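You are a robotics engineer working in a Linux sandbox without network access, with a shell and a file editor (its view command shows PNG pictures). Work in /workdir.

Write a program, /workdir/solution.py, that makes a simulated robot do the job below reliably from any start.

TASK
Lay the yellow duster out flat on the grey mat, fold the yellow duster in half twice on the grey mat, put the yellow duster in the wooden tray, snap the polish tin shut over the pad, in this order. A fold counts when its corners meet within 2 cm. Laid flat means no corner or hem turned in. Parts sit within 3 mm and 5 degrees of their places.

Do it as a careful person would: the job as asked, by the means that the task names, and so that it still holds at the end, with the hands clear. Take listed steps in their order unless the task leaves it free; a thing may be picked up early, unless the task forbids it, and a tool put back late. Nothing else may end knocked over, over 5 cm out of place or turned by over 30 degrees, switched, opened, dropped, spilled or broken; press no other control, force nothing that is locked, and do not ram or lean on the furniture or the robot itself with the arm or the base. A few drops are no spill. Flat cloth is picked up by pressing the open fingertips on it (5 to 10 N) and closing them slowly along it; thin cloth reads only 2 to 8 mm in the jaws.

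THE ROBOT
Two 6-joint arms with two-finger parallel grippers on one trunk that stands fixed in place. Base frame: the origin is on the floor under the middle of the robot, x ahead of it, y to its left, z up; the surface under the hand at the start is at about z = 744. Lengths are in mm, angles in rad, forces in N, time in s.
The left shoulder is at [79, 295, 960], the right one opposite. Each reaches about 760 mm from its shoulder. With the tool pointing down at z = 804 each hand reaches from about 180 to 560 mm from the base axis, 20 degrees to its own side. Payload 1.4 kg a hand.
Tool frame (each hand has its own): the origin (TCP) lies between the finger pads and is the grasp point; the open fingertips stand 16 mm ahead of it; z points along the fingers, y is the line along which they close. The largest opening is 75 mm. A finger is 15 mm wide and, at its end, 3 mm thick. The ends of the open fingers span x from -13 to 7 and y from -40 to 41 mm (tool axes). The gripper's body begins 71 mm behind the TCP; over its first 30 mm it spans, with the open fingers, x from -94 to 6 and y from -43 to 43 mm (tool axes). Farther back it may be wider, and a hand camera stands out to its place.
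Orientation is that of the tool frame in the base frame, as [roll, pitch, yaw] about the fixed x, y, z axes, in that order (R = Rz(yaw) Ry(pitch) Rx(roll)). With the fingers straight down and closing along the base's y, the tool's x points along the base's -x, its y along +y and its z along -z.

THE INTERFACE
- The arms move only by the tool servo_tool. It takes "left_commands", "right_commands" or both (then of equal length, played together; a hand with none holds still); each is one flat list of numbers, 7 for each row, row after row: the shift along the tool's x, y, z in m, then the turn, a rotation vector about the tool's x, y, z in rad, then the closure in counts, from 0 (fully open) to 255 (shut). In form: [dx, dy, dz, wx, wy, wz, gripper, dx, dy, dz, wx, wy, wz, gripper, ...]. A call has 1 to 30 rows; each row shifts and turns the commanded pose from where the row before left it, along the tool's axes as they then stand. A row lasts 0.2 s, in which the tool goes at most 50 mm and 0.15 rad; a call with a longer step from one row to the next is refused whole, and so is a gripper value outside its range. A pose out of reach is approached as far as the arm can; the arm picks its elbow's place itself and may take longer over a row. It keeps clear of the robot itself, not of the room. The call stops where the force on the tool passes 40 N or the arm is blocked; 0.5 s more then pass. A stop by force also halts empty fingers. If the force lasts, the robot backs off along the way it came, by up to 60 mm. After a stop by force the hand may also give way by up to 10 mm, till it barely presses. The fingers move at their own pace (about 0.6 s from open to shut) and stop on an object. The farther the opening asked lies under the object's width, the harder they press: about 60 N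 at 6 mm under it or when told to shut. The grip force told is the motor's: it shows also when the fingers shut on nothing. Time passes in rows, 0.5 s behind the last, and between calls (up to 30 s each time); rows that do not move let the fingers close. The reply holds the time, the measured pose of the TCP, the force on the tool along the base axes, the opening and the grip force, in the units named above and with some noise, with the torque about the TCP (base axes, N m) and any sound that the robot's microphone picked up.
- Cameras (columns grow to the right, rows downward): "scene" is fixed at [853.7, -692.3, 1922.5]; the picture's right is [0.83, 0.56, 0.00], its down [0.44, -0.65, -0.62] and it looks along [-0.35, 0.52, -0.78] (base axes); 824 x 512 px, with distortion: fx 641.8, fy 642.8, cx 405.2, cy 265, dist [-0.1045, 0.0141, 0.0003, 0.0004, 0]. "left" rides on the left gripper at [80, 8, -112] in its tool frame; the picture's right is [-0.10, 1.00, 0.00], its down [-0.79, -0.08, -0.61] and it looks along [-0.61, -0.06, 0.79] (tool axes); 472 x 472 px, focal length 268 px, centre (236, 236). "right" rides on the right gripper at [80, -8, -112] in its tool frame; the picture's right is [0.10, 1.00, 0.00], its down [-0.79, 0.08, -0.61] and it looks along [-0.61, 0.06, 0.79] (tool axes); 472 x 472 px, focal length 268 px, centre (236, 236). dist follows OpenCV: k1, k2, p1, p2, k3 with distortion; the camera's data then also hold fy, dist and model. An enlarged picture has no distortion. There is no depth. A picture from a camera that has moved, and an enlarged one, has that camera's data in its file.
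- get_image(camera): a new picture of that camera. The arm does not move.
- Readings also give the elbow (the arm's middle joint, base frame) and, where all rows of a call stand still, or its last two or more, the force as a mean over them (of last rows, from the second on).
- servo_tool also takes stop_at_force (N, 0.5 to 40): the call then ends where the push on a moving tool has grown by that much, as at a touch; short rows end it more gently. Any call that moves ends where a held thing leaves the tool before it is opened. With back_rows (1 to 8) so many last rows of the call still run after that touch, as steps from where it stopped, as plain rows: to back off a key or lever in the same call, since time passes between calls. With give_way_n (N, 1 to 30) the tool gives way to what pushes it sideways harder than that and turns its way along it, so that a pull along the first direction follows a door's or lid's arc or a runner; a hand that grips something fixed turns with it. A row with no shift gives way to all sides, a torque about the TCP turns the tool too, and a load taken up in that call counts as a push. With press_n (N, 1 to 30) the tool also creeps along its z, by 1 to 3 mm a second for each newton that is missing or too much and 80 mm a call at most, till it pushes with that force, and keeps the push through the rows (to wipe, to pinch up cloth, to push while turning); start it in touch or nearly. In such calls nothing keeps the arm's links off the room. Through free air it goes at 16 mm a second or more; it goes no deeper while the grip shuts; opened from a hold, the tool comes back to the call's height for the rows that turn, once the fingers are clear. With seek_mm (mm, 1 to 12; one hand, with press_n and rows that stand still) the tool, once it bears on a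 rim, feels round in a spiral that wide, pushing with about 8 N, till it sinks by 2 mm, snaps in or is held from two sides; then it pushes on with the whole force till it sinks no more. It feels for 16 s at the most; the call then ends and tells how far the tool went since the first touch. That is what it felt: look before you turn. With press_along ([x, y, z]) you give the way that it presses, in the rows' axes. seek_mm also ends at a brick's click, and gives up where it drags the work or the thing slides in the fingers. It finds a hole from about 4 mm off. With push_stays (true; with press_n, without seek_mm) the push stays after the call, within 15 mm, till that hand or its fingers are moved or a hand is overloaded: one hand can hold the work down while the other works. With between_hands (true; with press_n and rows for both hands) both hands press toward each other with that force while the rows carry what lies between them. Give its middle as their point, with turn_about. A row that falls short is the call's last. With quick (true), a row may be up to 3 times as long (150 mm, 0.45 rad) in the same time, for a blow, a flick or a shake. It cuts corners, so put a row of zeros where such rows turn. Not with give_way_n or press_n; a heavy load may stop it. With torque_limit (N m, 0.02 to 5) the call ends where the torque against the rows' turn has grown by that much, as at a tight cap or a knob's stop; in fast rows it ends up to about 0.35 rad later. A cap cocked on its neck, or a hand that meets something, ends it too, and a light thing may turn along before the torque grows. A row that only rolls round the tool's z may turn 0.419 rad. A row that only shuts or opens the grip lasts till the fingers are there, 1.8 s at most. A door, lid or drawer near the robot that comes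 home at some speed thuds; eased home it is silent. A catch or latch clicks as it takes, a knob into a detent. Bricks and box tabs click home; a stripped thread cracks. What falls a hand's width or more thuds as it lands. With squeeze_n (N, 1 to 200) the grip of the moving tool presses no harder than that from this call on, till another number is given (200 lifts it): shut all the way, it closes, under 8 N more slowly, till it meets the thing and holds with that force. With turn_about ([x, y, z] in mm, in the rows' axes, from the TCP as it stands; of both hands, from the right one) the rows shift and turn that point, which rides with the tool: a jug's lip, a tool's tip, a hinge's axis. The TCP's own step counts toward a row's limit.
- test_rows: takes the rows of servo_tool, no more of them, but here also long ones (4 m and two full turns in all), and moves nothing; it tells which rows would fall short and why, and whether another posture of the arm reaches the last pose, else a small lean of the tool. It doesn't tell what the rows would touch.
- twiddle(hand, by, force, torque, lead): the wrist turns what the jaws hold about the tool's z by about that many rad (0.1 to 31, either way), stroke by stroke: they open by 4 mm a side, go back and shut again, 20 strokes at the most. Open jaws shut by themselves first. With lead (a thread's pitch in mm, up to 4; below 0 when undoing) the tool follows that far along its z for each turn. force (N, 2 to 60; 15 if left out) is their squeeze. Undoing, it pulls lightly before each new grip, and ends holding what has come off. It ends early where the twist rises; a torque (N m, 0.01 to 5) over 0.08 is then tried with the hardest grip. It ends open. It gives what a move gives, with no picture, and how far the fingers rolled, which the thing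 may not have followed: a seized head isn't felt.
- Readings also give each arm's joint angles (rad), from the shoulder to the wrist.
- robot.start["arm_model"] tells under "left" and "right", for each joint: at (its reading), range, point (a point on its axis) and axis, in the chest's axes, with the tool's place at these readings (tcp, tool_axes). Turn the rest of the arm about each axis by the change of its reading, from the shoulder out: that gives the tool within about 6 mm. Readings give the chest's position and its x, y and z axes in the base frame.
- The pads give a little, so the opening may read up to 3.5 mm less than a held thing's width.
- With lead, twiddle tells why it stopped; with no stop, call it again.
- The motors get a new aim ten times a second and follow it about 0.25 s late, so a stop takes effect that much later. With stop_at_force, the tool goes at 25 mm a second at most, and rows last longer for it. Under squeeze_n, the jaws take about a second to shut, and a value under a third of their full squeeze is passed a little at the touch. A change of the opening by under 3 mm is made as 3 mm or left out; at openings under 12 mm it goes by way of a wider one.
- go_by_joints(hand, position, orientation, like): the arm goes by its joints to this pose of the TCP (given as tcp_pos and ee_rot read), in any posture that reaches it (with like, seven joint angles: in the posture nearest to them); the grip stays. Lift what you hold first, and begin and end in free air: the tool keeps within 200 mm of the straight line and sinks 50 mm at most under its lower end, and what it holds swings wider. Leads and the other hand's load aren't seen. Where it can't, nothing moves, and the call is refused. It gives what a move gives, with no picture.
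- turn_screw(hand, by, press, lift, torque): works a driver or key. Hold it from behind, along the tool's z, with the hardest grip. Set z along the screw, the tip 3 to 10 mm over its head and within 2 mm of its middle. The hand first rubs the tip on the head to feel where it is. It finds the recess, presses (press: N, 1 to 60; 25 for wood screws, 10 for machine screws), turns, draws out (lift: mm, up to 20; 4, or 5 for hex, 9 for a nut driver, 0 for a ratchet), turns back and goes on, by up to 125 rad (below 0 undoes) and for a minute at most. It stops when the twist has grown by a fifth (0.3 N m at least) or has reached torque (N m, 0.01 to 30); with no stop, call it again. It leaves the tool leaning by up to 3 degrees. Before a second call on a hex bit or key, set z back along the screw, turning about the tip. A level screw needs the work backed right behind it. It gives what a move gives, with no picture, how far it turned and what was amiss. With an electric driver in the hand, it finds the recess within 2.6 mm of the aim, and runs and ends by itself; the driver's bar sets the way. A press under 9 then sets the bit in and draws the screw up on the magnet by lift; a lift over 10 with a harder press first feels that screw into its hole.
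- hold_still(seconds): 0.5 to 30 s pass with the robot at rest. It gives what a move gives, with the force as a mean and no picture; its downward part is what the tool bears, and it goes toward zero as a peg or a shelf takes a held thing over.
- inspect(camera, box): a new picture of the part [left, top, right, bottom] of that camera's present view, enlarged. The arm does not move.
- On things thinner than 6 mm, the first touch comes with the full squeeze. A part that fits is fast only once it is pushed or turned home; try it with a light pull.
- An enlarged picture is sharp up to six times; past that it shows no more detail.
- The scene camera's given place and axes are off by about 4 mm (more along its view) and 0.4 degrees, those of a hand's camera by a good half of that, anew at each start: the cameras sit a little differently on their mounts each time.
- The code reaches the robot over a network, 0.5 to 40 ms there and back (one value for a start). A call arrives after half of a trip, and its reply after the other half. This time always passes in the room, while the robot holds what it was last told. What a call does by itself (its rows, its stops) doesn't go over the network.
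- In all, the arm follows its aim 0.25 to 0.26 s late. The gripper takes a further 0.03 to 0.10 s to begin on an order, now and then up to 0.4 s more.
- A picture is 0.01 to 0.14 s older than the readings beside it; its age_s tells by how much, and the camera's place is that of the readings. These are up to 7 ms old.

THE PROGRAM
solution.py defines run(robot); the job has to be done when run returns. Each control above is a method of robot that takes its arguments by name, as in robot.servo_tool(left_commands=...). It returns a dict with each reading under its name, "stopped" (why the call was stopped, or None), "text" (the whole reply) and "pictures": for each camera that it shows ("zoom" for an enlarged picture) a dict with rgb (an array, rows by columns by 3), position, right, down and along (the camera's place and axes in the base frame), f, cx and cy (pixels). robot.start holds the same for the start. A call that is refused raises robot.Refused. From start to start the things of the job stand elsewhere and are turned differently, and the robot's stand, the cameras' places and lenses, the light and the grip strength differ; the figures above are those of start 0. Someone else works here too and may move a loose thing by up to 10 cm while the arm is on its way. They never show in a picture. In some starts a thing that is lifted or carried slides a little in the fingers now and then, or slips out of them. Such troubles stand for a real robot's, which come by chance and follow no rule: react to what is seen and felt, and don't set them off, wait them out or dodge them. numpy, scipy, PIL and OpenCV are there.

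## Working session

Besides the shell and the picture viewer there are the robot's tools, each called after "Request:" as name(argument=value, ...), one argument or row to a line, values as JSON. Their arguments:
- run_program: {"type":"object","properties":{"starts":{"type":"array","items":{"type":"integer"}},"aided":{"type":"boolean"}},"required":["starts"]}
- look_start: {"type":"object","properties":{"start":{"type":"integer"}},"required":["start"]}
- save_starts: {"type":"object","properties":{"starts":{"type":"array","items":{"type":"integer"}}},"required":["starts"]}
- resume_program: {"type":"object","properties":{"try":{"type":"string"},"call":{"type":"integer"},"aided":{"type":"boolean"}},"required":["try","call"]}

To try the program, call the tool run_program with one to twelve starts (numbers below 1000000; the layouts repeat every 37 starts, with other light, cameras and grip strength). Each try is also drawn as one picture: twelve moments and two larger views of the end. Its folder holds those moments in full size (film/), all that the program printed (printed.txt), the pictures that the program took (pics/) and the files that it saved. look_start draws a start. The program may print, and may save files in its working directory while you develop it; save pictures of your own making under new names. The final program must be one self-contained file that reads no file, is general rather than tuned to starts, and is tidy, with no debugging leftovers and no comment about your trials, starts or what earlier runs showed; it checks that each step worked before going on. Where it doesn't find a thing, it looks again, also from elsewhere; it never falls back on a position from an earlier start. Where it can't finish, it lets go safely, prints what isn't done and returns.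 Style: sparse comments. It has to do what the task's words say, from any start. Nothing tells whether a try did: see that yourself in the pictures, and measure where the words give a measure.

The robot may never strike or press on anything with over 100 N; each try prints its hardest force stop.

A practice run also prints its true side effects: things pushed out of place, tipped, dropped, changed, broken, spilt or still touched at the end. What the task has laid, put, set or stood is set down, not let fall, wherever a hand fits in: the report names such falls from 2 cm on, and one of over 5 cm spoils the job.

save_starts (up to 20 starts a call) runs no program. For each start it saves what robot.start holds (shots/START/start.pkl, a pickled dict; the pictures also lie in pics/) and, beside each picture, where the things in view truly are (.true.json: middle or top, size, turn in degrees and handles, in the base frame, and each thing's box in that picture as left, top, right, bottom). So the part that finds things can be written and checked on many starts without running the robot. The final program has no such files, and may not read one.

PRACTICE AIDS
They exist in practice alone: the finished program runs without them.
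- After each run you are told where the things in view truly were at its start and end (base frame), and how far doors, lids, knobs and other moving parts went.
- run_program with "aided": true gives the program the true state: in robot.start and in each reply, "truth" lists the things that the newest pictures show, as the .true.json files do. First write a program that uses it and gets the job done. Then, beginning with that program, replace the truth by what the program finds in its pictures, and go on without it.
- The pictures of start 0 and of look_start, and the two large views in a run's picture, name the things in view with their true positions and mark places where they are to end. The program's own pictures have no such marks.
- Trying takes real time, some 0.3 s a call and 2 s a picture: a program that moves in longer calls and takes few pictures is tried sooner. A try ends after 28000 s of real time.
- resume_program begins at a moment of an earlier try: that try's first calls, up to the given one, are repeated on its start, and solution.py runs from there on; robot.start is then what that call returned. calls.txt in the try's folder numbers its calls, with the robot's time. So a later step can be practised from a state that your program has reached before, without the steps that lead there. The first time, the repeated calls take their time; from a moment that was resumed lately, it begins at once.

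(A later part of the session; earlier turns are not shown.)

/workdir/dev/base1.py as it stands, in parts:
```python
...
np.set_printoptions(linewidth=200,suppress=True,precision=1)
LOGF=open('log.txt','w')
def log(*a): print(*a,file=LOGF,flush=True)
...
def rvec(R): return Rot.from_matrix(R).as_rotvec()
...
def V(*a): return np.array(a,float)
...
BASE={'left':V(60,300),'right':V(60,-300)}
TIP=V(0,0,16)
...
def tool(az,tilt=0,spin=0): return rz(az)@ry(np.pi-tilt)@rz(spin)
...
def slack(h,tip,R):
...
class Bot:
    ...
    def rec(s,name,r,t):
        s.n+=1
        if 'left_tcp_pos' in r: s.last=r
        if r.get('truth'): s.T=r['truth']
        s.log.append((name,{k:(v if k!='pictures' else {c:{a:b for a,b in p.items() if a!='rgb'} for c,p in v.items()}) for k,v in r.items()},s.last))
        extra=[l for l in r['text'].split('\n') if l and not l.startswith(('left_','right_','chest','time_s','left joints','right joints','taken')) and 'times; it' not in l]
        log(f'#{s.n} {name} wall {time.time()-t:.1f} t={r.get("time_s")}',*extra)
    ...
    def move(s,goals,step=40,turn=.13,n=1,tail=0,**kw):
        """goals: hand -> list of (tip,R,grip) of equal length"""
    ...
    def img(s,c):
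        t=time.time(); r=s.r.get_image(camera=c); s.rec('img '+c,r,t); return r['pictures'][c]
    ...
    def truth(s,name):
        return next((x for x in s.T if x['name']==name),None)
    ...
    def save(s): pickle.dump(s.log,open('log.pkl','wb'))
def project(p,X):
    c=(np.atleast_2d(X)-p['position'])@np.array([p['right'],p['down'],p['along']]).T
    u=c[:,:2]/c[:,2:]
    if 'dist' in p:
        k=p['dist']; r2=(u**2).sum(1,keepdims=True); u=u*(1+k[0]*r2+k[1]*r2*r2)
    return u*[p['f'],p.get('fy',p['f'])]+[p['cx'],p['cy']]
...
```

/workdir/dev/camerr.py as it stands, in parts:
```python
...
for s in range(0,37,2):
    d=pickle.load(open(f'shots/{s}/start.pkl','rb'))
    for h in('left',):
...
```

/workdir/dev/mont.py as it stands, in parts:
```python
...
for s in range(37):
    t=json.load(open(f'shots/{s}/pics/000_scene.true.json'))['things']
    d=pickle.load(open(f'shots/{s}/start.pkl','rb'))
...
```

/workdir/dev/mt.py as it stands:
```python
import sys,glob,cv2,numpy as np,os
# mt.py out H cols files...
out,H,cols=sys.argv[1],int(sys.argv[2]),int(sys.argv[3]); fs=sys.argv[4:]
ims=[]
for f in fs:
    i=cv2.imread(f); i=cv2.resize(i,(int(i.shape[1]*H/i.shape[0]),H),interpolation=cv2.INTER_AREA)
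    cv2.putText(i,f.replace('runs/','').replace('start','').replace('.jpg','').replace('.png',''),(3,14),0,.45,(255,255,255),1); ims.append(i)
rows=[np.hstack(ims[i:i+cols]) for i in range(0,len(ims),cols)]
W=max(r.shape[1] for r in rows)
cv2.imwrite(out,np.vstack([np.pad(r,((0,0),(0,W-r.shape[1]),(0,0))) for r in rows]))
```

Request:
run_program(
  starts=[2,11,22,3],
  aided=true,
)

```text
start 2: the program ran to its end; ended at 45 s after 28 calls; force stops 0; side effects: none; picture: runs/007_start2/film.png
truly, at the start (base frame, mm): yellow duster middle [457.0, -2.0, 767.0], its own corners [[429.0, 36.0, 748.0], [360.0, -41.0, 756.0], [452.0, -18.0, 803.0], [579.0, 76.0, 747.0]], 26% lying open; grey mat top [545.0, -125.0, 744.0], turned -90.0 degrees; wooden tray top [560.0, 270.0, 746.0], turned -90.0 degrees; polish tin middle [365.0, 301.0, 763.0], turned 13.0 degrees; round pad middle [383.0, 193.0, 748.0], turned -48.0 degrees; polish tin lid middle [382.0, 429.0, 746.0], turned 132.0 degrees; wooden tray middle [560.0, 270.0, 755.0], turned -90.0 degrees
truly, at the end (base frame, mm): yellow duster middle [359.0, -130.0, 757.0], its own corners [[474.0, -58.0, 746.0], [426.0, -208.0, 755.0], [438.0, -142.0, 746.0], [374.0, 41.0, 745.0]], 31% lying open; grey mat top [545.0, -125.0, 744.0], turned -90.0 degrees; wooden tray top [560.0, 270.0, 746.0], turned -90.0 degrees; polish tin middle [365.0, 301.0, 763.0], turned 13.0 degrees; round pad middle [383.0, 193.0, 748.0], turned -48.0 degrees; polish tin lid middle [382.0, 429.0, 746.0], turned 132.0 degrees; chest cover board middle [395.0, -565.0, 757.0], turned -90.0 degrees; left chest side middle [545.0, -505.0, 813.0], turned -90.0 degrees; wooden tray middle [560.0, 270.0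, 755.0], turned -90.0 degrees; chest partition middle [545.0, -565.0, 796.0], turned -90.0 degrees; right chest side middle [545.0, -625.0, 813.0], turned -90.0 degrees

start 11: the program ran to its end; ended at 39 s after 28 calls; force stops 0; side effects: none; picture: runs/007_start11/film.png
truly, at the start (base frame, mm): yellow duster middle [444.0, 9.0, 766.0], its own corners [[390.0, 36.0, 745.0], [386.0, -88.0, 756.0], [537.0, -45.0, 748.0], [502.0, 141.0, 751.0]], 30% lying open; grey mat top [495.0, -125.0, 744.0], turned -90.0 degrees; wooden tray top [510.0, 270.0, 746.0], turned -90.0 degrees; polish tin middle [335.0, 248.0, 763.0], turned -85.0 degrees; round pad middle [345.0, 169.0, 748.0], turned -10.0 degrees; polish tin lid middle [300.0, 336.0, 746.0], turned 73.0 degrees; wooden tray middle [510.0, 270.0, 755.0], turned -90.0 degrees
truly, at the end (base frame, mm): yellow duster middle [444.0, 9.0, 765.0], its own corners [[390.0, 36.0, 745.0], [386.0, -88.0, 756.0], [537.0, -45.0, 747.0], [500.0, 145.0, 745.0]], 31% lying open; grey mat top [495.0, -125.0, 744.0], turned -90.0 degrees; wooden tray top [510.0, 270.0, 746.0], turned -90.0 degrees; polish tin middle [335.0, 248.0, 763.0], turned -85.0 degrees; round pad middle [345.0, 169.0, 748.0], turned -10.0 degrees; polish tin lid middle [300.0, 336.0, 746.0], turned 73.0 degrees; chest cover board middle [345.0, -565.0, 757.0], turned -90.0 degrees; left chest side middle [495.0, -505.0, 813.0], turned -90.0 degrees; wooden tray middle [510.0, 270.0, 755.0], turned -90.0 degrees; chest partition middle [495.0, -565.0, 796.0], turned -90.0 degrees; right chest side middle [495.0, -625.0, 813.0], turned -90.0 degrees; board holder middle [520.0, -565.0, 751.0], turned -90.0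 degrees; chest backboard middle [576.0, -565.0, 789.0], turned -90.0 degrees

start 22: the program ran to its end; ended at 38 s after 28 calls; force stops 0; side effects: none; picture: runs/007_start22/film.png
truly, at the start (base frame, mm): yellow duster middle [405.0, 46.0, 766.0], its own corners [[365.0, 88.0, 745.0], [310.0, -8.0, 748.0], [454.0, 45.0, 778.0], [524.0, 104.0, 745.0]], 25% lying open; grey mat top [495.0, -75.0, 744.0], turned -90.0 degrees; wooden tray top [510.0, 320.0, 746.0], turned -90.0 degrees; polish tin middle [299.0, 344.0, 763.0], turned -150.0 degrees; round pad middle [328.0, 240.0, 748.0], turned -9.0 degrees; polish tin lid middle [304.0, 447.0, 746.0], turned -121.0 degrees; wooden tray middle [510.0, 320.0, 755.0], turned -90.0 degrees
truly, at the end (base frame, mm): yellow duster middle [423.0, 162.0, 763.0], its own corners [[423.0, 187.0, 741.0], [627.0, 168.0, 753.0], [408.0, 133.0, 773.0], [272.0, 143.0, 746.0]], 34% lying open; grey mat top [495.0, -75.0, 744.0], turned -90.0 degrees; wooden tray top [510.0, 320.0, 746.0], turned -90.0 degrees; polish tin middle [299.0, 344.0, 763.0], turned -150.0 degrees; round pad middle [328.0, 240.0, 748.0], turned -9.0 degrees; polish tin lid middle [304.0, 447.0, 746.0], turned -121.0 degrees; chest cover board middle [345.0, -515.0, 757.0], turned -90.0 degrees; left chest side middle [495.0, -455.0, 813.0], turned -90.0 degrees; wooden tray middle [510.0, 320.0, 755.0], turned -90.0 degrees; chest partition middle [495.0, -515.0, 796.0], turned -90.0 degrees; right chest side middle [495.0, -575.0, 813.0], turned -90.0 degrees; board holder middle [520.0, -515.0, 751.0], turned -90.0 degrees; chest backboard middle [576.0, -515.0, 789.0], turned -90.0 degrees

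start 3: the program ran to its end; ended at 44 s after 28 calls; force stops 0; side effects: none; picture: runs/007_start3/film.png
truly, at the start (base frame, mm): yellow duster middle [429.0, -57.0, 765.0], its own corners [[398.0, -18.0, 746.0], [331.0, -108.0, 746.0], [433.0, -54.0, 776.0], [549.0, -18.0, 746.0]], 25% lying open; grey mat top [495.0, -175.0, 744.0], turned -90.0 degrees; wooden tray top [510.0, 220.0, 746.0], turned -90.0 degrees; polish tin middle [269.0, 237.0, 763.0], turned -148.0 degrees; round pad middle [338.0, 120.0, 748.0], turned 163.0 degrees; polish tin lid middle [333.0, 366.0, 746.0], turned 95.0 degrees; wooden tray middle [510.0, 220.0, 755.0], turned -90.0 degrees
truly, at the end (base frame, mm): yellow duster middle [326.0, -95.0, 756.0], its own corners [[394.0, 31.0, 745.0], [381.0, -280.0, 745.0], [412.0, -118.0, 760.0], [349.0, -8.0, 746.0]], 33% lying open; grey mat top [495.0, -175.0, 744.0], turned -90.0 degrees; wooden tray top [510.0, 220.0, 746.0], turned -90.0 degrees; polish tin middle [269.0, 237.0, 763.0], turned -148.0 degrees; round pad middle [338.0, 120.0, 748.0], turned 163.0 degrees; polish tin lid middle [333.0, 366.0, 746.0], turned 95.0 degrees; chest cover board middle [345.0, -615.0, 757.0], turned -90.0 degrees; left chest side middle [495.0, -555.0, 813.0], turned -90.0 degrees; wooden tray middle [510.0, 220.0, 755.0], turned -90.0 degrees; chest partition middle [495.0, -615.0, 796.0], turned -90.0 degrees; right chest side middle [495.0, -675.0, 813.0], turned -90.0 degrees; board holder middle [520.0, -615.0, 751.0], turned -90.0 degrees; chest backboard middle [576.0, -615.0, 789.0], turned -90.0 degrees
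```

```bash
cd /workdir; R=$(ls -d runs/*_start2 | tail -1); N=${R%_*}; for s in 2 11 22 3; do echo == $s; grep -A1 -E "press_n" ${N}_start$s/log.txt | grep -v -e '^--' | cut -c1-130 | sed 's/.press_n.*}//' | paste - - ; grep -E "^hang|reach|UNRE|stopped" ${N}_start$s/log.txt; tail -1 ${N}_start$s/log.txt; done; python3 dev/mt.py view/a.jpg 250 6 ${N}_start{2,11,22,3}/{c_pinch1,d_hang,f_kite,h_pinch1,i_two,j_flat}.jpg
```

```text
== 2
#3 servo 5 { wall 3.2 t=7.0	    left [563.4  64.9 750.1] err [-0.5 -1.4 -1.9] [-0.2 -0.3  0.1] tilt 19 F [-1.5, 1.7, 4.9] gap 45.2 0.0
#5 servo 6 { wall 5.3 t=9.8	    left [564.4  62.3 749.3] err [ 1.1 -2.7 -0.8] [-0.3  0.1 -0.1] tilt 19 F [-0.4, 1.3, 7.2] gap 1.2 49.6
#17 servo 5 { wall 3.3 t=26.0	    right [ 435.2 -129.7  748.2] err [-0.7  0.5 -3.8] [-0.2 -0.1 -0.3] tilt 6 F [0.8, -0.1, 5.9] gap 44.8 0.0
#19 servo 6 { wall 16.1 t=33.0	    right [ 433.3 -125.9  746.9] err [-1.9  3.8 -1.3] [1.3 0.7 0.1] tilt 6 F [-0.7, 0.9, 7.6] gap 2.4 12.5
hang 491.0
   corners [[474, -58, 746], [426, -208, 755], [438, -142, 746], [374, 41, 745]] open 0.31 top 811.0 mid [359.0, -130.0, 757.0]
== 11
#3 servo 5 { wall 2.3 t=6.4	    left [496.1 123.2 746.5] err [ 1.4 -1.3 -5.5] [-0.7 -0.2  0.4] tilt 6 F [0.8, -1.7, 3.4] gap 44.9 0.1
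#5 servo 6 { wall 6.7 t=9.9	    left [494.2 123.6 743.7] err [-1.9  0.4 -2.8] [ 0.1  0.4 -0.2] tilt 6 F [-0.9, 0.7, 6.9] gap 0.0 39.2
#17 servo 5 { wall 0.9 t=26.0	    right [382.5 -51.9 909.2] err [ -0.6   1.1 -11.4] [0.2 0.1 0.5] tilt 6 F [-0.2, 0.2, 0.4] gap 44.7 0.1
#19 servo 6 { wall 1.2 t=28.0	    right [382.  -52.6 902.8] err [-0.5 -0.7 -6.4] [-0.2  0.3 -0.1] tilt 6 F [0.2, 0.2, 0.8] gap 0.0 38.0
hang 575.0
#16 servo 11 {} wall 0.8 t=24.3 right hand out of reach, approached as far as the arm can: row 5 (row 5: the arm would meet the other arm; short by 29.0 mm and 0.087 rad)
#21 servo 3 {} wall 0.4 t=28.7 right hand out of reach, approached as far as the arm can: row 1 (row 1: the arm would meet the other arm; short by 15.0 mm and 0.0 rad)
#25 servo 16 {} wall 1.7 t=36.0 left hand out of reach, approached as far as the arm can: row 16 (row 16: the arm would meet the robot's body; short by 21.0 mm and 0.035 rad) right hand out of reach, approached as far as the arm can: row 16 (row 16: the arm would meet the robot's body; short by 15.0 mm and 0.017 rad)
   corners [[390, 36, 745], [386, -88, 756], [537, -45, 747], [500, 145, 745]] open 0.31 top 816.0 mid [444.0, 9.0, 765.0]
== 22
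#3 servo 5 { wall 3.1 t=7.0	    left [508.   96.7 745.2] err [ 0.1  0.6 -6.8] [-0.  -0.   0.3] tilt 6 F [2.2, -0.8, 8.3] gap 44.8 0.1
#5 servo 6 { wall 6.2 t=9.9	    left [506.7  94.  744.9] err [-1.3 -2.8 -0.3] [-0.9  0.4 -0.1] tilt 6 F [2.0, -1.6, 7.5] gap 3.1 50.9
#17 servo 5 { wall 1.1 t=25.3 right hand out of reach, approached as far as the	    right [353.1   1.5 883. ] err [ 0.3  0.1 -0.3] [ 0.1 -0.1  0.1] tilt 6 F [0.3, -0.1, 0.3] gap 45.1 0.2
#19 servo 6 { wall 2.0 t=26.4 right hand out of reach, approached as far as the	    right [354.2   1.6 882.2] err [ 1.1  0.1 -0.8] [ 0.  -0.   0.2] tilt 6 F [-0.3, 0.1, 0.4] gap 22.4 0.0
hang 430.0
#16 servo 11 {} wall 3.6 t=24.6 right hand out of reach, approached as far as the arm can: row 7 (row 7: the arm would meet the other arm; short by 24.0 mm and 0.105 rad)
#17 servo 5 {'press_n': 6, 'press_along': [0.101, 0.002, 0.995]} wall 1.1 t=25.3 right hand out of reach, approached as far as the arm can: row 1 (row 1: the arm would meet the robot's body; short by 0.0 mm and 0.0 rad)
#19 servo 6 {'press_n': 6, 'press_along': [0.101, 0.002, 0.995]} wall 2.0 t=26.4 right hand out of reach, approached as far as the arm can: row 3 (row 3: the arm would meet the robot's body; short by 0.0 mm and 0.0 rad)
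#21 servo 2 {} wall 2.1 t=27.6 right hand out of reach, approached as far as the arm can: row 1 (row 1: the arm would meet the other arm; short by 28.0 mm and 0.0 rad)
#25 servo 16 {} wall 8.6 t=35.0 left hand out of reach, approached as far as the arm can: row 16 (row 16: the arm would meet the robot's body; short by 8.0 mm and 0.017 rad) right hand out of reach, approached as far as the arm can: row 16 (row 16: the arm would meet the robot's body; short by 10.0 mm and 0.017 rad)
   corners [[423, 187, 741], [627, 168, 753], [408, 133, 773], [272, 143, 746]] open 0.34 top 807.0 mid [423.0, 162.0, 763.0]
== 3
#3 servo 5 { wall 4.3 t=6.6	    left [532.1 -26.2 746.3] err [ 0.2 -2.6 -5.7] [-0.1  0.2  0.1] tilt 22 F [-4.7, 4.3, 8.2] gap 45.0 0.1
#5 servo 6 { wall 18.2 t=13.9	    left [532.3 -32.  746.8] err [ 0.2 -5.9  0.5] [-1.3 -0.3 -0.3] tilt 23 F [-2.7, 0.8, 7.4] gap 4.3 59.6
#17 servo 5 { wall 4.6 t=29.9	    right [ 363.2 -105.2  747.5] err [ 1.3  0.3 -4.5] [-0.1 -0.3 -0.5] tilt 6 F [0.2, -0.2, 7.7] gap 45.0 0.0
#19 servo 6 { wall 8.8 t=32.4	    right [ 363.1 -104.7  747.4] err [-0.1  0.5 -0.1] [0.2 0.1 0.3] tilt 6 F [-1.2, 0.1, 7.0] gap 1.9 51.9
hang 360.0
#25 servo 16 {} wall 12.5 t=40.6 left hand out of reach, approached as far as the arm can: row 16 (row 16: the arm would meet the robot's body; short by 4.0 mm and 0.0 rad) right hand out of reach, approached as far as the arm can: row 16 (row 16: the arm would meet the robot's body; short by 13.0 mm and 0.017 rad) stops so far: 1 stopped in row 16 (right hand): the arm was blocked; the commanded pose is now the measured one
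   corners [[394, 31, 745], [381, -280, 745], [412, -118, 760], [349, -8, 746]] open 0.33 top 791.0 mid [326.0, -95.0, 756.0]
```

View /workdir/view/a.jpg

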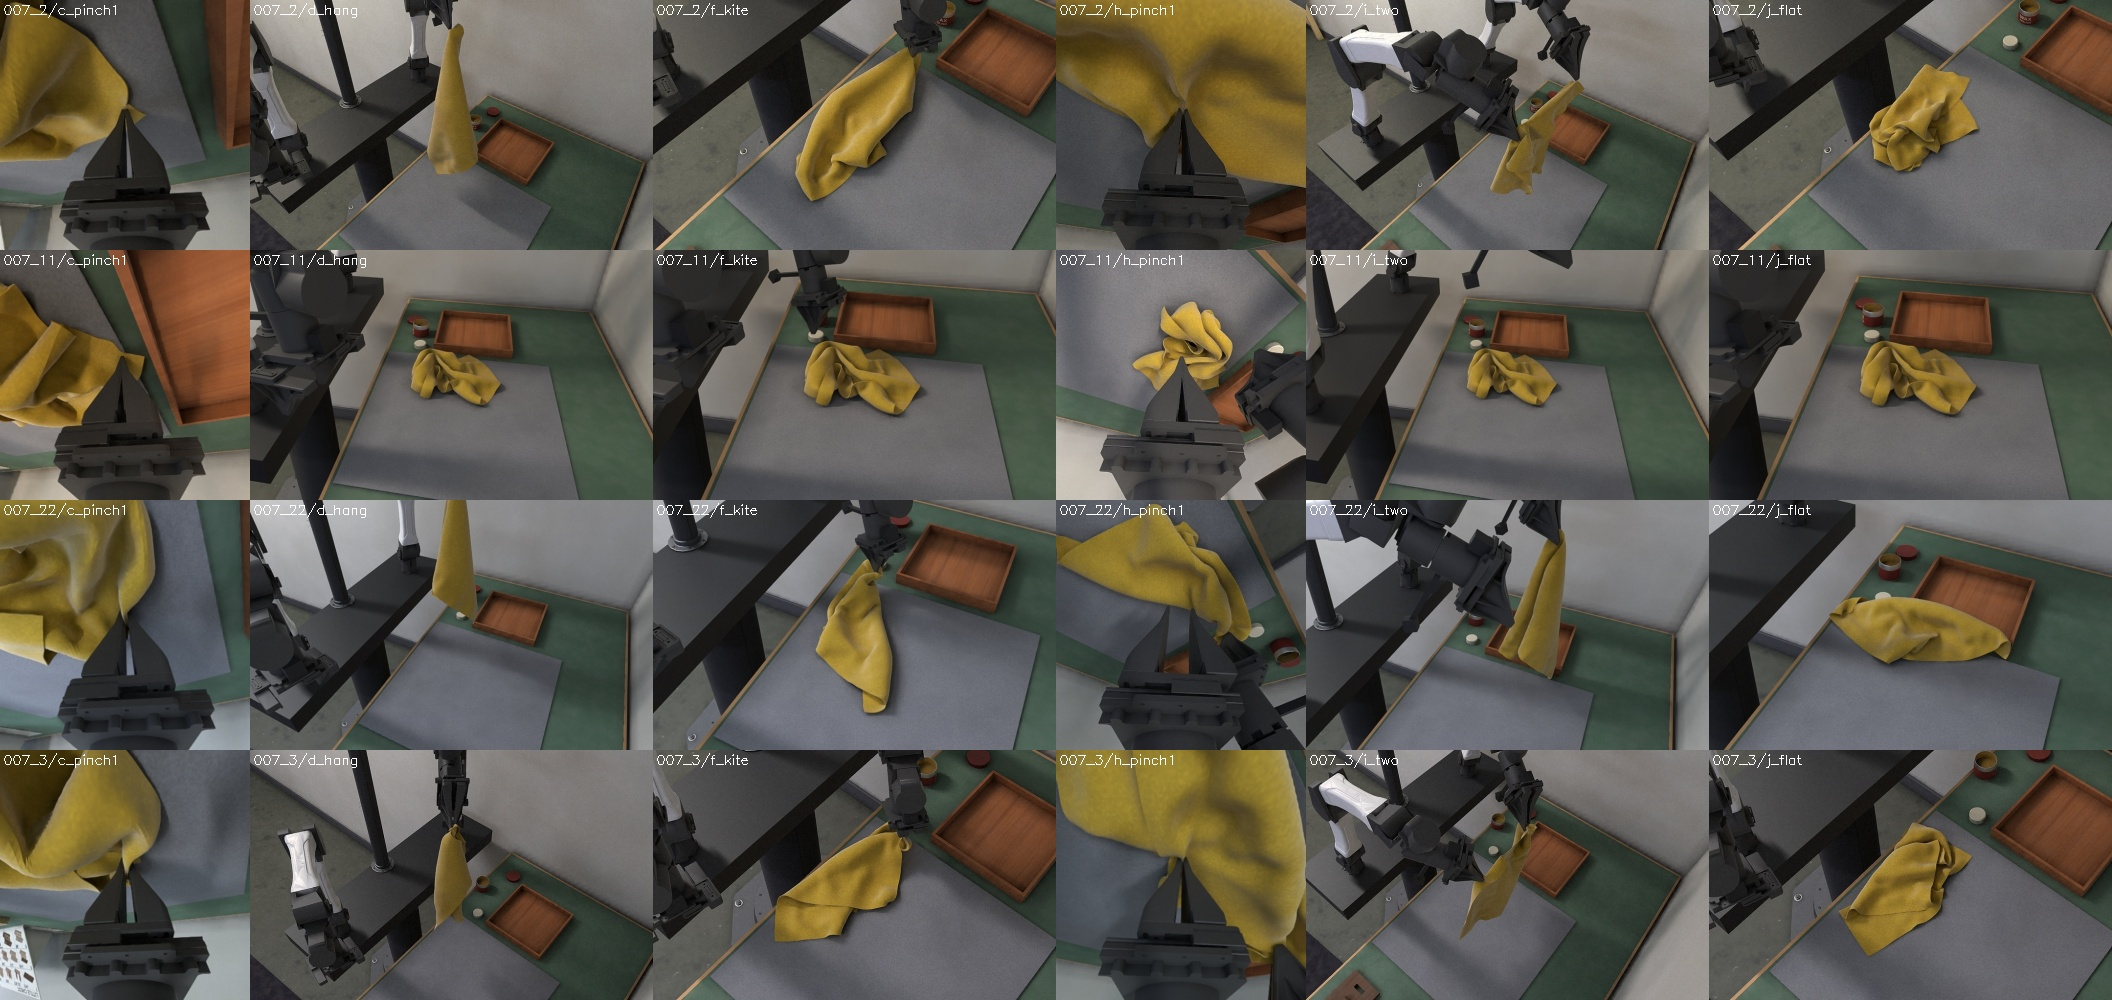

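```bash
cd /workdir; cat > dev/e3.py <<'E'
def tr(b,goals):
    rows={}
    for h,(p,R) in goals.items():
        p0,R0=b.cmd[h]; rows[h+'_commands']=[float(v) for v in [*(R0.T@(p-R@TIP-p0+R0@TIP)/1000),*rvec(R0.T@R),0]]
    r=b.r.test_rows(**rows); return r
def run(robot):
    b=Bot(robot); rng=np.random.default_rng(1)
    mat=np.array(b.truth('grey mat')['top'])
    PARK={'left':(V(300,380,1000),tool(0,.2),0),'right':(V(280,-450,1000),tool(-.3,.2),0)}
    b.move(PARK)
    r=tr(b,{'right':(V(200,-200,750),tool(0,.3))}); log(r)
    r=tr(b,{'right':(V(400,-200,750),tool(0,.3))}); log(r)
    for h in BASE:
        for i in range(14):
            while 1:
                p=V(rng.uniform(300,600),rng.uniform(-100,300) if h=='left' else rng.uniform(-350,50),rng.uniform(880,1120))
                az=np.arctan2(mat[1]+150-p[1],mat[0]+200-p[0])+rng.uniform(-.6,.6)
                R=tool(az,rng.uniform(-.1,.6))
                if slack(h,p,R)>.08: break
            b.move({h:(p,R,0)})
            cv2.imwrite(f'{h}{i:02d}.png',b.img(h)['rgb'][:,:,::-1])
        b.move({h:PARK[h]})
    b.save()
    if mat[1]!=-125 or mat[0]!=545: return
    short=lambda r:'short by' in r['text']
    for z in (750,800,900,1000):
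        for az,t in ((0,-.2),(0,0),(0,.3),(0,.6),(1.2,0),(-1.2,0),(.7,.3)):
            b.move({'right':(V(380,-200,z+100),tool(az,t),0)}) if 0 else 0
            lo,hi=100,420
            for k in range(5):
                m=(lo+hi)/2; r=tr(b,{'right':(V(m,-150,z),tool(az,t))})
                if short(r): lo=m; why=r['text']
                else: hi=m
            log('body',z,az,t,hi,why[-150:].replace('\n',' '))
    for (al,tl,ar,trr,dx,dz) in ((-.6,.2,.6,.2,0,0),(0,.2,0,.2,0,0),(-.6,.2,.6,.2,100,0),(-.6,.2,.6,.2,-100,0),(-.6,.2,.6,.2,0,100),(-1.2,.5,1.2,.5,0,0),(-.6,1.,.6,.2,0,200),(-.6,1.,.6,.2,0,300)):
        b.move({'left':(V(400,100,830+dz),tool(al,tl),0)})
        lo,hi=0,400
        for k in range(6):
            m=(lo+hi)/2; r=tr(b,{'right':(V(400+dx,100-m,830),tool(ar,trr))})
            if short(r): lo=m; why=r['text']
            else: hi=m
        log('arms',al,tl,ar,trr,dx,dz,hi,why[-150:].replace('\n',' '))
E
cat dev/base1.py dev/e3.py > solution.py
```

```text
(no output)
```

Request:
run_program(
  starts=[2,11,3],
  aided=true,
)

```text
start 2: the program ran to its end; ended at 70 s after 257 calls; force stops 0; side effects: none; picture: runs/008_start2/film.png
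truly, at the start (base frame, mm): yellow duster middle [457.0, -2.0, 767.0], its own corners [[429.0, 36.0, 748.0], [360.0, -41.0, 756.0], [452.0, -18.0, 803.0], [579.0, 76.0, 747.0]], 26% lying open; grey mat top [545.0, -125.0, 744.0], turned -90.0 degrees; wooden tray top [560.0, 270.0, 746.0], turned -90.0 degrees; polish tin middle [365.0, 301.0, 763.0], turned 13.0 degrees; round pad middle [383.0, 193.0, 748.0], turned -48.0 degrees; polish tin lid middle [382.0, 429.0, 746.0], turned 132.0 degrees; wooden tray middle [560.0, 270.0, 755.0], turned -90.0 degrees
truly, at the end (base frame, mm): yellow duster middle [457.0, -2.0, 767.0], its own corners [[429.0, 36.0, 748.0], [360.0, -41.0, 756.0], [452.0, -18.0, 803.0], [579.0, 76.0, 747.0]], 26% lying open; grey mat top [545.0, -125.0, 744.0], turned -90.0 degrees; wooden tray top [560.0, 270.0, 746.0], turned -90.0 degrees; polish tin middle [365.0, 301.0, 763.0], turned 13.0 degrees; round pad middle [383.0, 193.0, 748.0], turned -48.0 degrees; polish tin lid middle [382.0, 429.0, 746.0], turned 132.0 degrees; chest cover board middle [395.0, -565.0, 757.0], turned -90.0 degrees; left chest side middle [545.0, -505.0, 813.0], turned -90.0 degrees; chest partition middle [545.0, -565.0, 796.0], turned -90.0 degrees; right chest side middle [545.0, -625.0, 813.0], turned -90.0 degrees; board holder middle [570.0, -565.0, 751.0], turned -90.0 degrees; chest backboard middle [626.0, -565.0, 789.0], turned -90.0 degrees; wooden tray middle [560.0, 270.0, 755.0], turned -90.0 degrees

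start 11: the program ran to its end; ended at 55 s after 61 calls; force stops 0; side effects: none; picture: runs/008_start11/film.png
truly, at the start (base frame, mm): yellow duster middle [444.0, 9.0, 766.0], its own corners [[390.0, 36.0, 745.0], [386.0, -88.0, 756.0], [537.0, -45.0, 748.0], [502.0, 141.0, 751.0]], 30% lying open; grey mat top [495.0, -125.0, 744.0], turned -90.0 degrees; wooden tray top [510.0, 270.0, 746.0], turned -90.0 degrees; polish tin middle [335.0, 248.0, 763.0], turned -85.0 degrees; round pad middle [345.0, 169.0, 748.0], turned -10.0 degrees; polish tin lid middle [300.0, 336.0, 746.0], turned 73.0 degrees; wooden tray middle [510.0, 270.0, 755.0], turned -90.0 degrees
truly, at the end (base frame, mm): yellow duster middle [444.0, 9.0, 766.0], its own corners [[390.0, 36.0, 745.0], [386.0, -88.0, 756.0], [537.0, -45.0, 748.0], [502.0, 141.0, 751.0]], 30% lying open; grey mat top [495.0, -125.0, 744.0], turned -90.0 degrees; wooden tray top [510.0, 270.0, 746.0], turned -90.0 degrees; polish tin middle [335.0, 248.0, 763.0], turned -85.0 degrees; round pad middle [345.0, 169.0, 748.0], turned -10.0 degrees; polish tin lid middle [300.0, 336.0, 746.0], turned 73.0 degrees; chest cover board middle [345.0, -565.0, 757.0], turned -90.0 degrees; left chest side middle [495.0, -505.0, 813.0], turned -90.0 degrees; chest partition middle [495.0, -565.0, 796.0], turned -90.0 degrees; right chest side middle [495.0, -625.0, 813.0], turned -90.0 degrees; wooden tray middle [510.0, 270.0, 755.0], turned -90.0 degrees; board holder middle [520.0, -565.0, 751.0], turned -90.0 degrees; chest backboard middle [576.0, -565.0, 789.0], turned -90.0 degrees

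start 3: the program ran to its end; ended at 55 s after 61 calls; force stops 0; side effects: none; picture: runs/008_start3/film.png
truly, at the start (base frame, mm): yellow duster middle [429.0, -57.0, 765.0], its own corners [[398.0, -18.0, 746.0], [331.0, -108.0, 746.0], [433.0, -54.0, 776.0], [549.0, -18.0, 746.0]], 25% lying open; grey mat top [495.0, -175.0, 744.0], turned -90.0 degrees; wooden tray top [510.0, 220.0, 746.0], turned -90.0 degrees; polish tin middle [269.0, 237.0, 763.0], turned -148.0 degrees; round pad middle [338.0, 120.0, 748.0], turned 163.0 degrees; polish tin lid middle [333.0, 366.0, 746.0], turned 95.0 degrees; wooden tray middle [510.0, 220.0, 755.0], turned -90.0 degrees
truly, at the end (base frame, mm): yellow duster middle [429.0, -57.0, 765.0], its own corners [[398.0, -18.0, 746.0], [331.0, -108.0, 746.0], [433.0, -54.0, 776.0], [549.0, -18.0, 746.0]], 25% lying open; grey mat top [495.0, -175.0, 744.0], turned -90.0 degrees; wooden tray top [510.0, 220.0, 746.0], turned -90.0 degrees; polish tin middle [269.0, 237.0, 763.0], turned -148.0 degrees; round pad middle [338.0, 120.0, 748.0], turned 163.0 degrees; polish tin lid middle [333.0, 366.0, 746.0], turned 95.0 degrees; left chest side middle [495.0, -555.0, 813.0], turned -90.0 degrees; chest cover board middle [345.0, -615.0, 757.0], turned -90.0 degrees; chest partition middle [495.0, -615.0, 796.0], turned -90.0 degrees; right chest side middle [495.0, -675.0, 813.0], turned -90.0 degrees; wooden tray middle [510.0, 220.0, 755.0], turned -90.0 degrees; board holder middle [520.0, -615.0, 751.0], turned -90.0 degrees; chest backboard middle [576.0, -615.0, 789.0], turned -90.0 degrees
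```

```bash
cd /workdir; R=$(ls -d runs/*_start2 | tail -1); echo $R; grep -E "^\{" $R/log.txt | cut -c1-600; grep -E "^(body|arms)" $R/log.txt | sed -E 's/^((body|arms)( [-0-9.]+)+).*(would meet[a-z ]*|joint [0-9]|reach).*/\1 \4/' | cut -c1-90
```

```text
runs/008_start2
{'stopped': None, 'text': "right hand would fall short: row 1 (row 1: the arm would meet the robot's body; short by 201.0 mm and 0.175 rad; no clear posture reaches the last pose from here; it does with the tool turned by [0.0, 0.262, 0.0] rad about the base axes)", 'right hand would fall short': "row 1 (row 1: the arm would meet the robot's body; short by 201.0 mm and 0.175 rad; no clear posture reaches the last pose from here; it does with the tool turned by [0.0, 0.262, 0.0] rad about the base axes)", 'truth': [{'name': 'yellow duster', 'centre': [457.0, -2.0, 767.0], 'corners': [[367.0, -5
{'stopped': None, 'text': 'every row is in reach', 'every row is in reach': '', 'truth': [{'name': 'yellow duster', 'centre': [457.0, -2.0, 767.0], 'corners': [[367.0, -53.0, 755.0], [579.0, -56.0, 764.0], [579.0, 76.0, 747.0], [393.0, 59.0, 791.0]], 'top_z': 816.0, 'own_corners': [[429.0, 36.0, 748.0], [360.0, -41.0, 756.0], [452.0, -18.0, 803.0], [579.0, 76.0, 747.0]], 'lies_open': 0.26}, {'name': 'grey mat', 'top': [545.0, -125.0, 744.0], 'size': [496.0, 476.0], 'yaw': -90.0}, {'name': 'wooden tray', 'top': [560.0, 270.0, 746.0], 'size': [226.0, 226.0], 'yaw': -90.0}, {'name': 'polish tin',
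body 750 0 -0.2 170.0 .0 reach
body 750 0 0 200.0 reach
body 750 0 0.3 310.0 0 reach
body 750 0 0.6 330.0 0 reach
body 750 1.2 0 230.0 28.0 reach
body 750 -1.2 0 230.0 reach
body 750 0.7 0.3 280.0 0 reach
body 800 0 -0.2 180.0 6.0 reach
body 800 0 0 180.0 reach
body 800 0 0.3 220.0 reach
body 800 0 0.6 330.0 0 reach
body 800 1.2 0 220.0 23.0 reach
body 800 -1.2 0 220.0 reach
body 800 0.7 0.3 240.0 reach
body 900 0 -0.2 110.0 reach
body 900 0 0 110.0 reach
body 900 0 0.3 110.0 reach
body 900 0 0.6 180.0 reach
body 900 1.2 0 110.0 reach
body 900 -1.2 0 140.0 17.0 reach
body 900 0.7 0.3 190.0 reach
body 1000 0 -0.2 420 .0 reach
body 1000 0 0 110.0 .0 reach
body 1000 0 0.3 110.0 .0 reach
body 1000 0 0.6 130.0 reach
body 1000 1.2 0 110.0 reach
body 1000 -1.2 0 170.0 reach
body 1000 0.7 0.3 110.0 reach
arms -0.6 0.2 0.6 0.2 0 0 156.25 6.0 reach
arms 0 0.2 0 0.2 0 0 150.0 reach
arms -0.6 0.2 0.6 0.2 100 0 112.5 reach
arms -0.6 0.2 0.6 0.2 -100 0 100.0 0 reach
arms -0.6 0.2 0.6 0.2 0 100 156.25 reach
arms -1.2 0.5 1.2 0.5 0 0 50.0 reach
arms -0.6 1.0 0.6 0.2 0 200 68.75 8.0 reach
arms -0.6 1.0 0.6 0.2 0 300 56.25 9.0 reach
```

```bash
cd /workdir; cat > dev/col.py <<'E'
import pickle,numpy as np,json,cv2
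np.set_printoptions(linewidth=200,suppress=True,precision=2)
exec(open('dev/base1.py').read().replace("open('log.txt','w')","None"))
S={}
for s in range(37):
    if s==28: continue
    d=pickle.load(open(f'shots/{s}/start.pkl','rb'))
    T={x['name']+('_t' if 'top' in x else ''):x for x in json.load(open(f'shots/{s}/pics/000_scene.true.json'))['things']}
    p=d['pictures']['scene']; im=cv2.blur(p['rgb'].astype(float),(3,3))
    m=np.array(T['grey mat_t']['top']); t=np.array(T['wooden tray_t']['top'])
    g=lambda c,r,z:[V(c[0]+a,c[1]+b,z) for a in(-r,0,r) for b in(-r,0,r)]
    pts={'mat':g(m+[60,-20,0],60,744),'green':g(m+[300,330,0],30,740),'tray':g(t,40,746),'lid':g(T['polish tin lid']['centre'],3,753),'pad':g(T['round pad']['centre'],2,757),'cloth':g(T['yellow duster']['centre'],30,780)}
    for k,X in pts.items():
        u=project(p,np.array(X)).round().astype(int); u=u[(u[:,0]<824)&(u[:,1]<512)]
        if len(u): S.setdefault(k,[]).append(np.median(im[u[:,1],u[:,0]],0))
for k,v in S.items():
    v=np.array(v); l=np.log(v+4); f=np.c_[l[:,0]-l[:,1],l[:,2]-l[:,1],v[:,1]]
    mm=np.log(np.array(S['mat'])+4); rel=f[:,:2]-np.c_[mm[:,0]-mm[:,1],mm[:,2]-mm[:,1]]
    print(k,'logR/G, logB/G, G:',np.percentile(f,[0,10,50,90,100],axis=0).T.round(2).tolist(),' rel to mat',np.percentile(rel,[5,50,95],axis=0).T.round(2).tolist())
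E
python3 dev/col.py; python3 dev/mt.py view/a.jpg 270 7 runs/008_start11/{left,right}*.png
```

```text
mat logR/G, logB/G, G: [[-0.1, -0.05, -0.02, 0.01, 0.04], [0.0, 0.02, 0.06, 0.1, 0.13], [68.22, 70.17, 81.61, 96.56, 127.22]]  rel to mat [[0.0, 0.0, 0.0], [0.0, 0.0, 0.0]]
green logR/G, logB/G, G: [[-0.32, -0.27, -0.23, -0.2, -0.18], [-0.22, -0.2, -0.17, -0.12, -0.11], [51.78, 57.17, 65.44, 74.56, 105.0]]  rel to mat [[-0.23, -0.22, -0.2], [-0.25, -0.22, -0.21]]
tray logR/G, logB/G, G: [[0.39, 0.42, 0.46, 0.49, 0.53], [-0.51, -0.48, -0.44, -0.39, -0.33], [46.67, 51.56, 60.17, 76.67, 103.89]]  rel to mat [[0.46, 0.48, 0.5], [-0.52, -0.49, -0.45]]
lid logR/G, logB/G, G: [[-0.09, 0.42, 0.71, 0.8, 0.87], [-0.5, -0.19, -0.11, -0.07, -0.02], [22.78, 29.17, 34.17, 48.61, 83.78]]  rel to mat [[0.36, 0.73, 0.84], [-0.28, -0.17, -0.12]]
pad logR/G, logB/G, G: [[-0.22, -0.01, 0.04, 0.07, 0.21], [-0.58, -0.19, -0.13, -0.07, -0.01], [36.11, 101.0, 132.06, 159.5, 177.11]]  rel to mat [[-0.01, 0.06, 0.1], [-0.32, -0.19, -0.16]]
cloth logR/G, logB/G, G: [[0.13, 0.17, 0.2, 0.23, 0.24], [-1.05, -0.96, -0.81, -0.66, -0.58], [48.11, 59.94, 73.89, 102.22, 129.22]]  rel to mat [[0.18, 0.22, 0.25], [-1.03, -0.88, -0.7]]
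```

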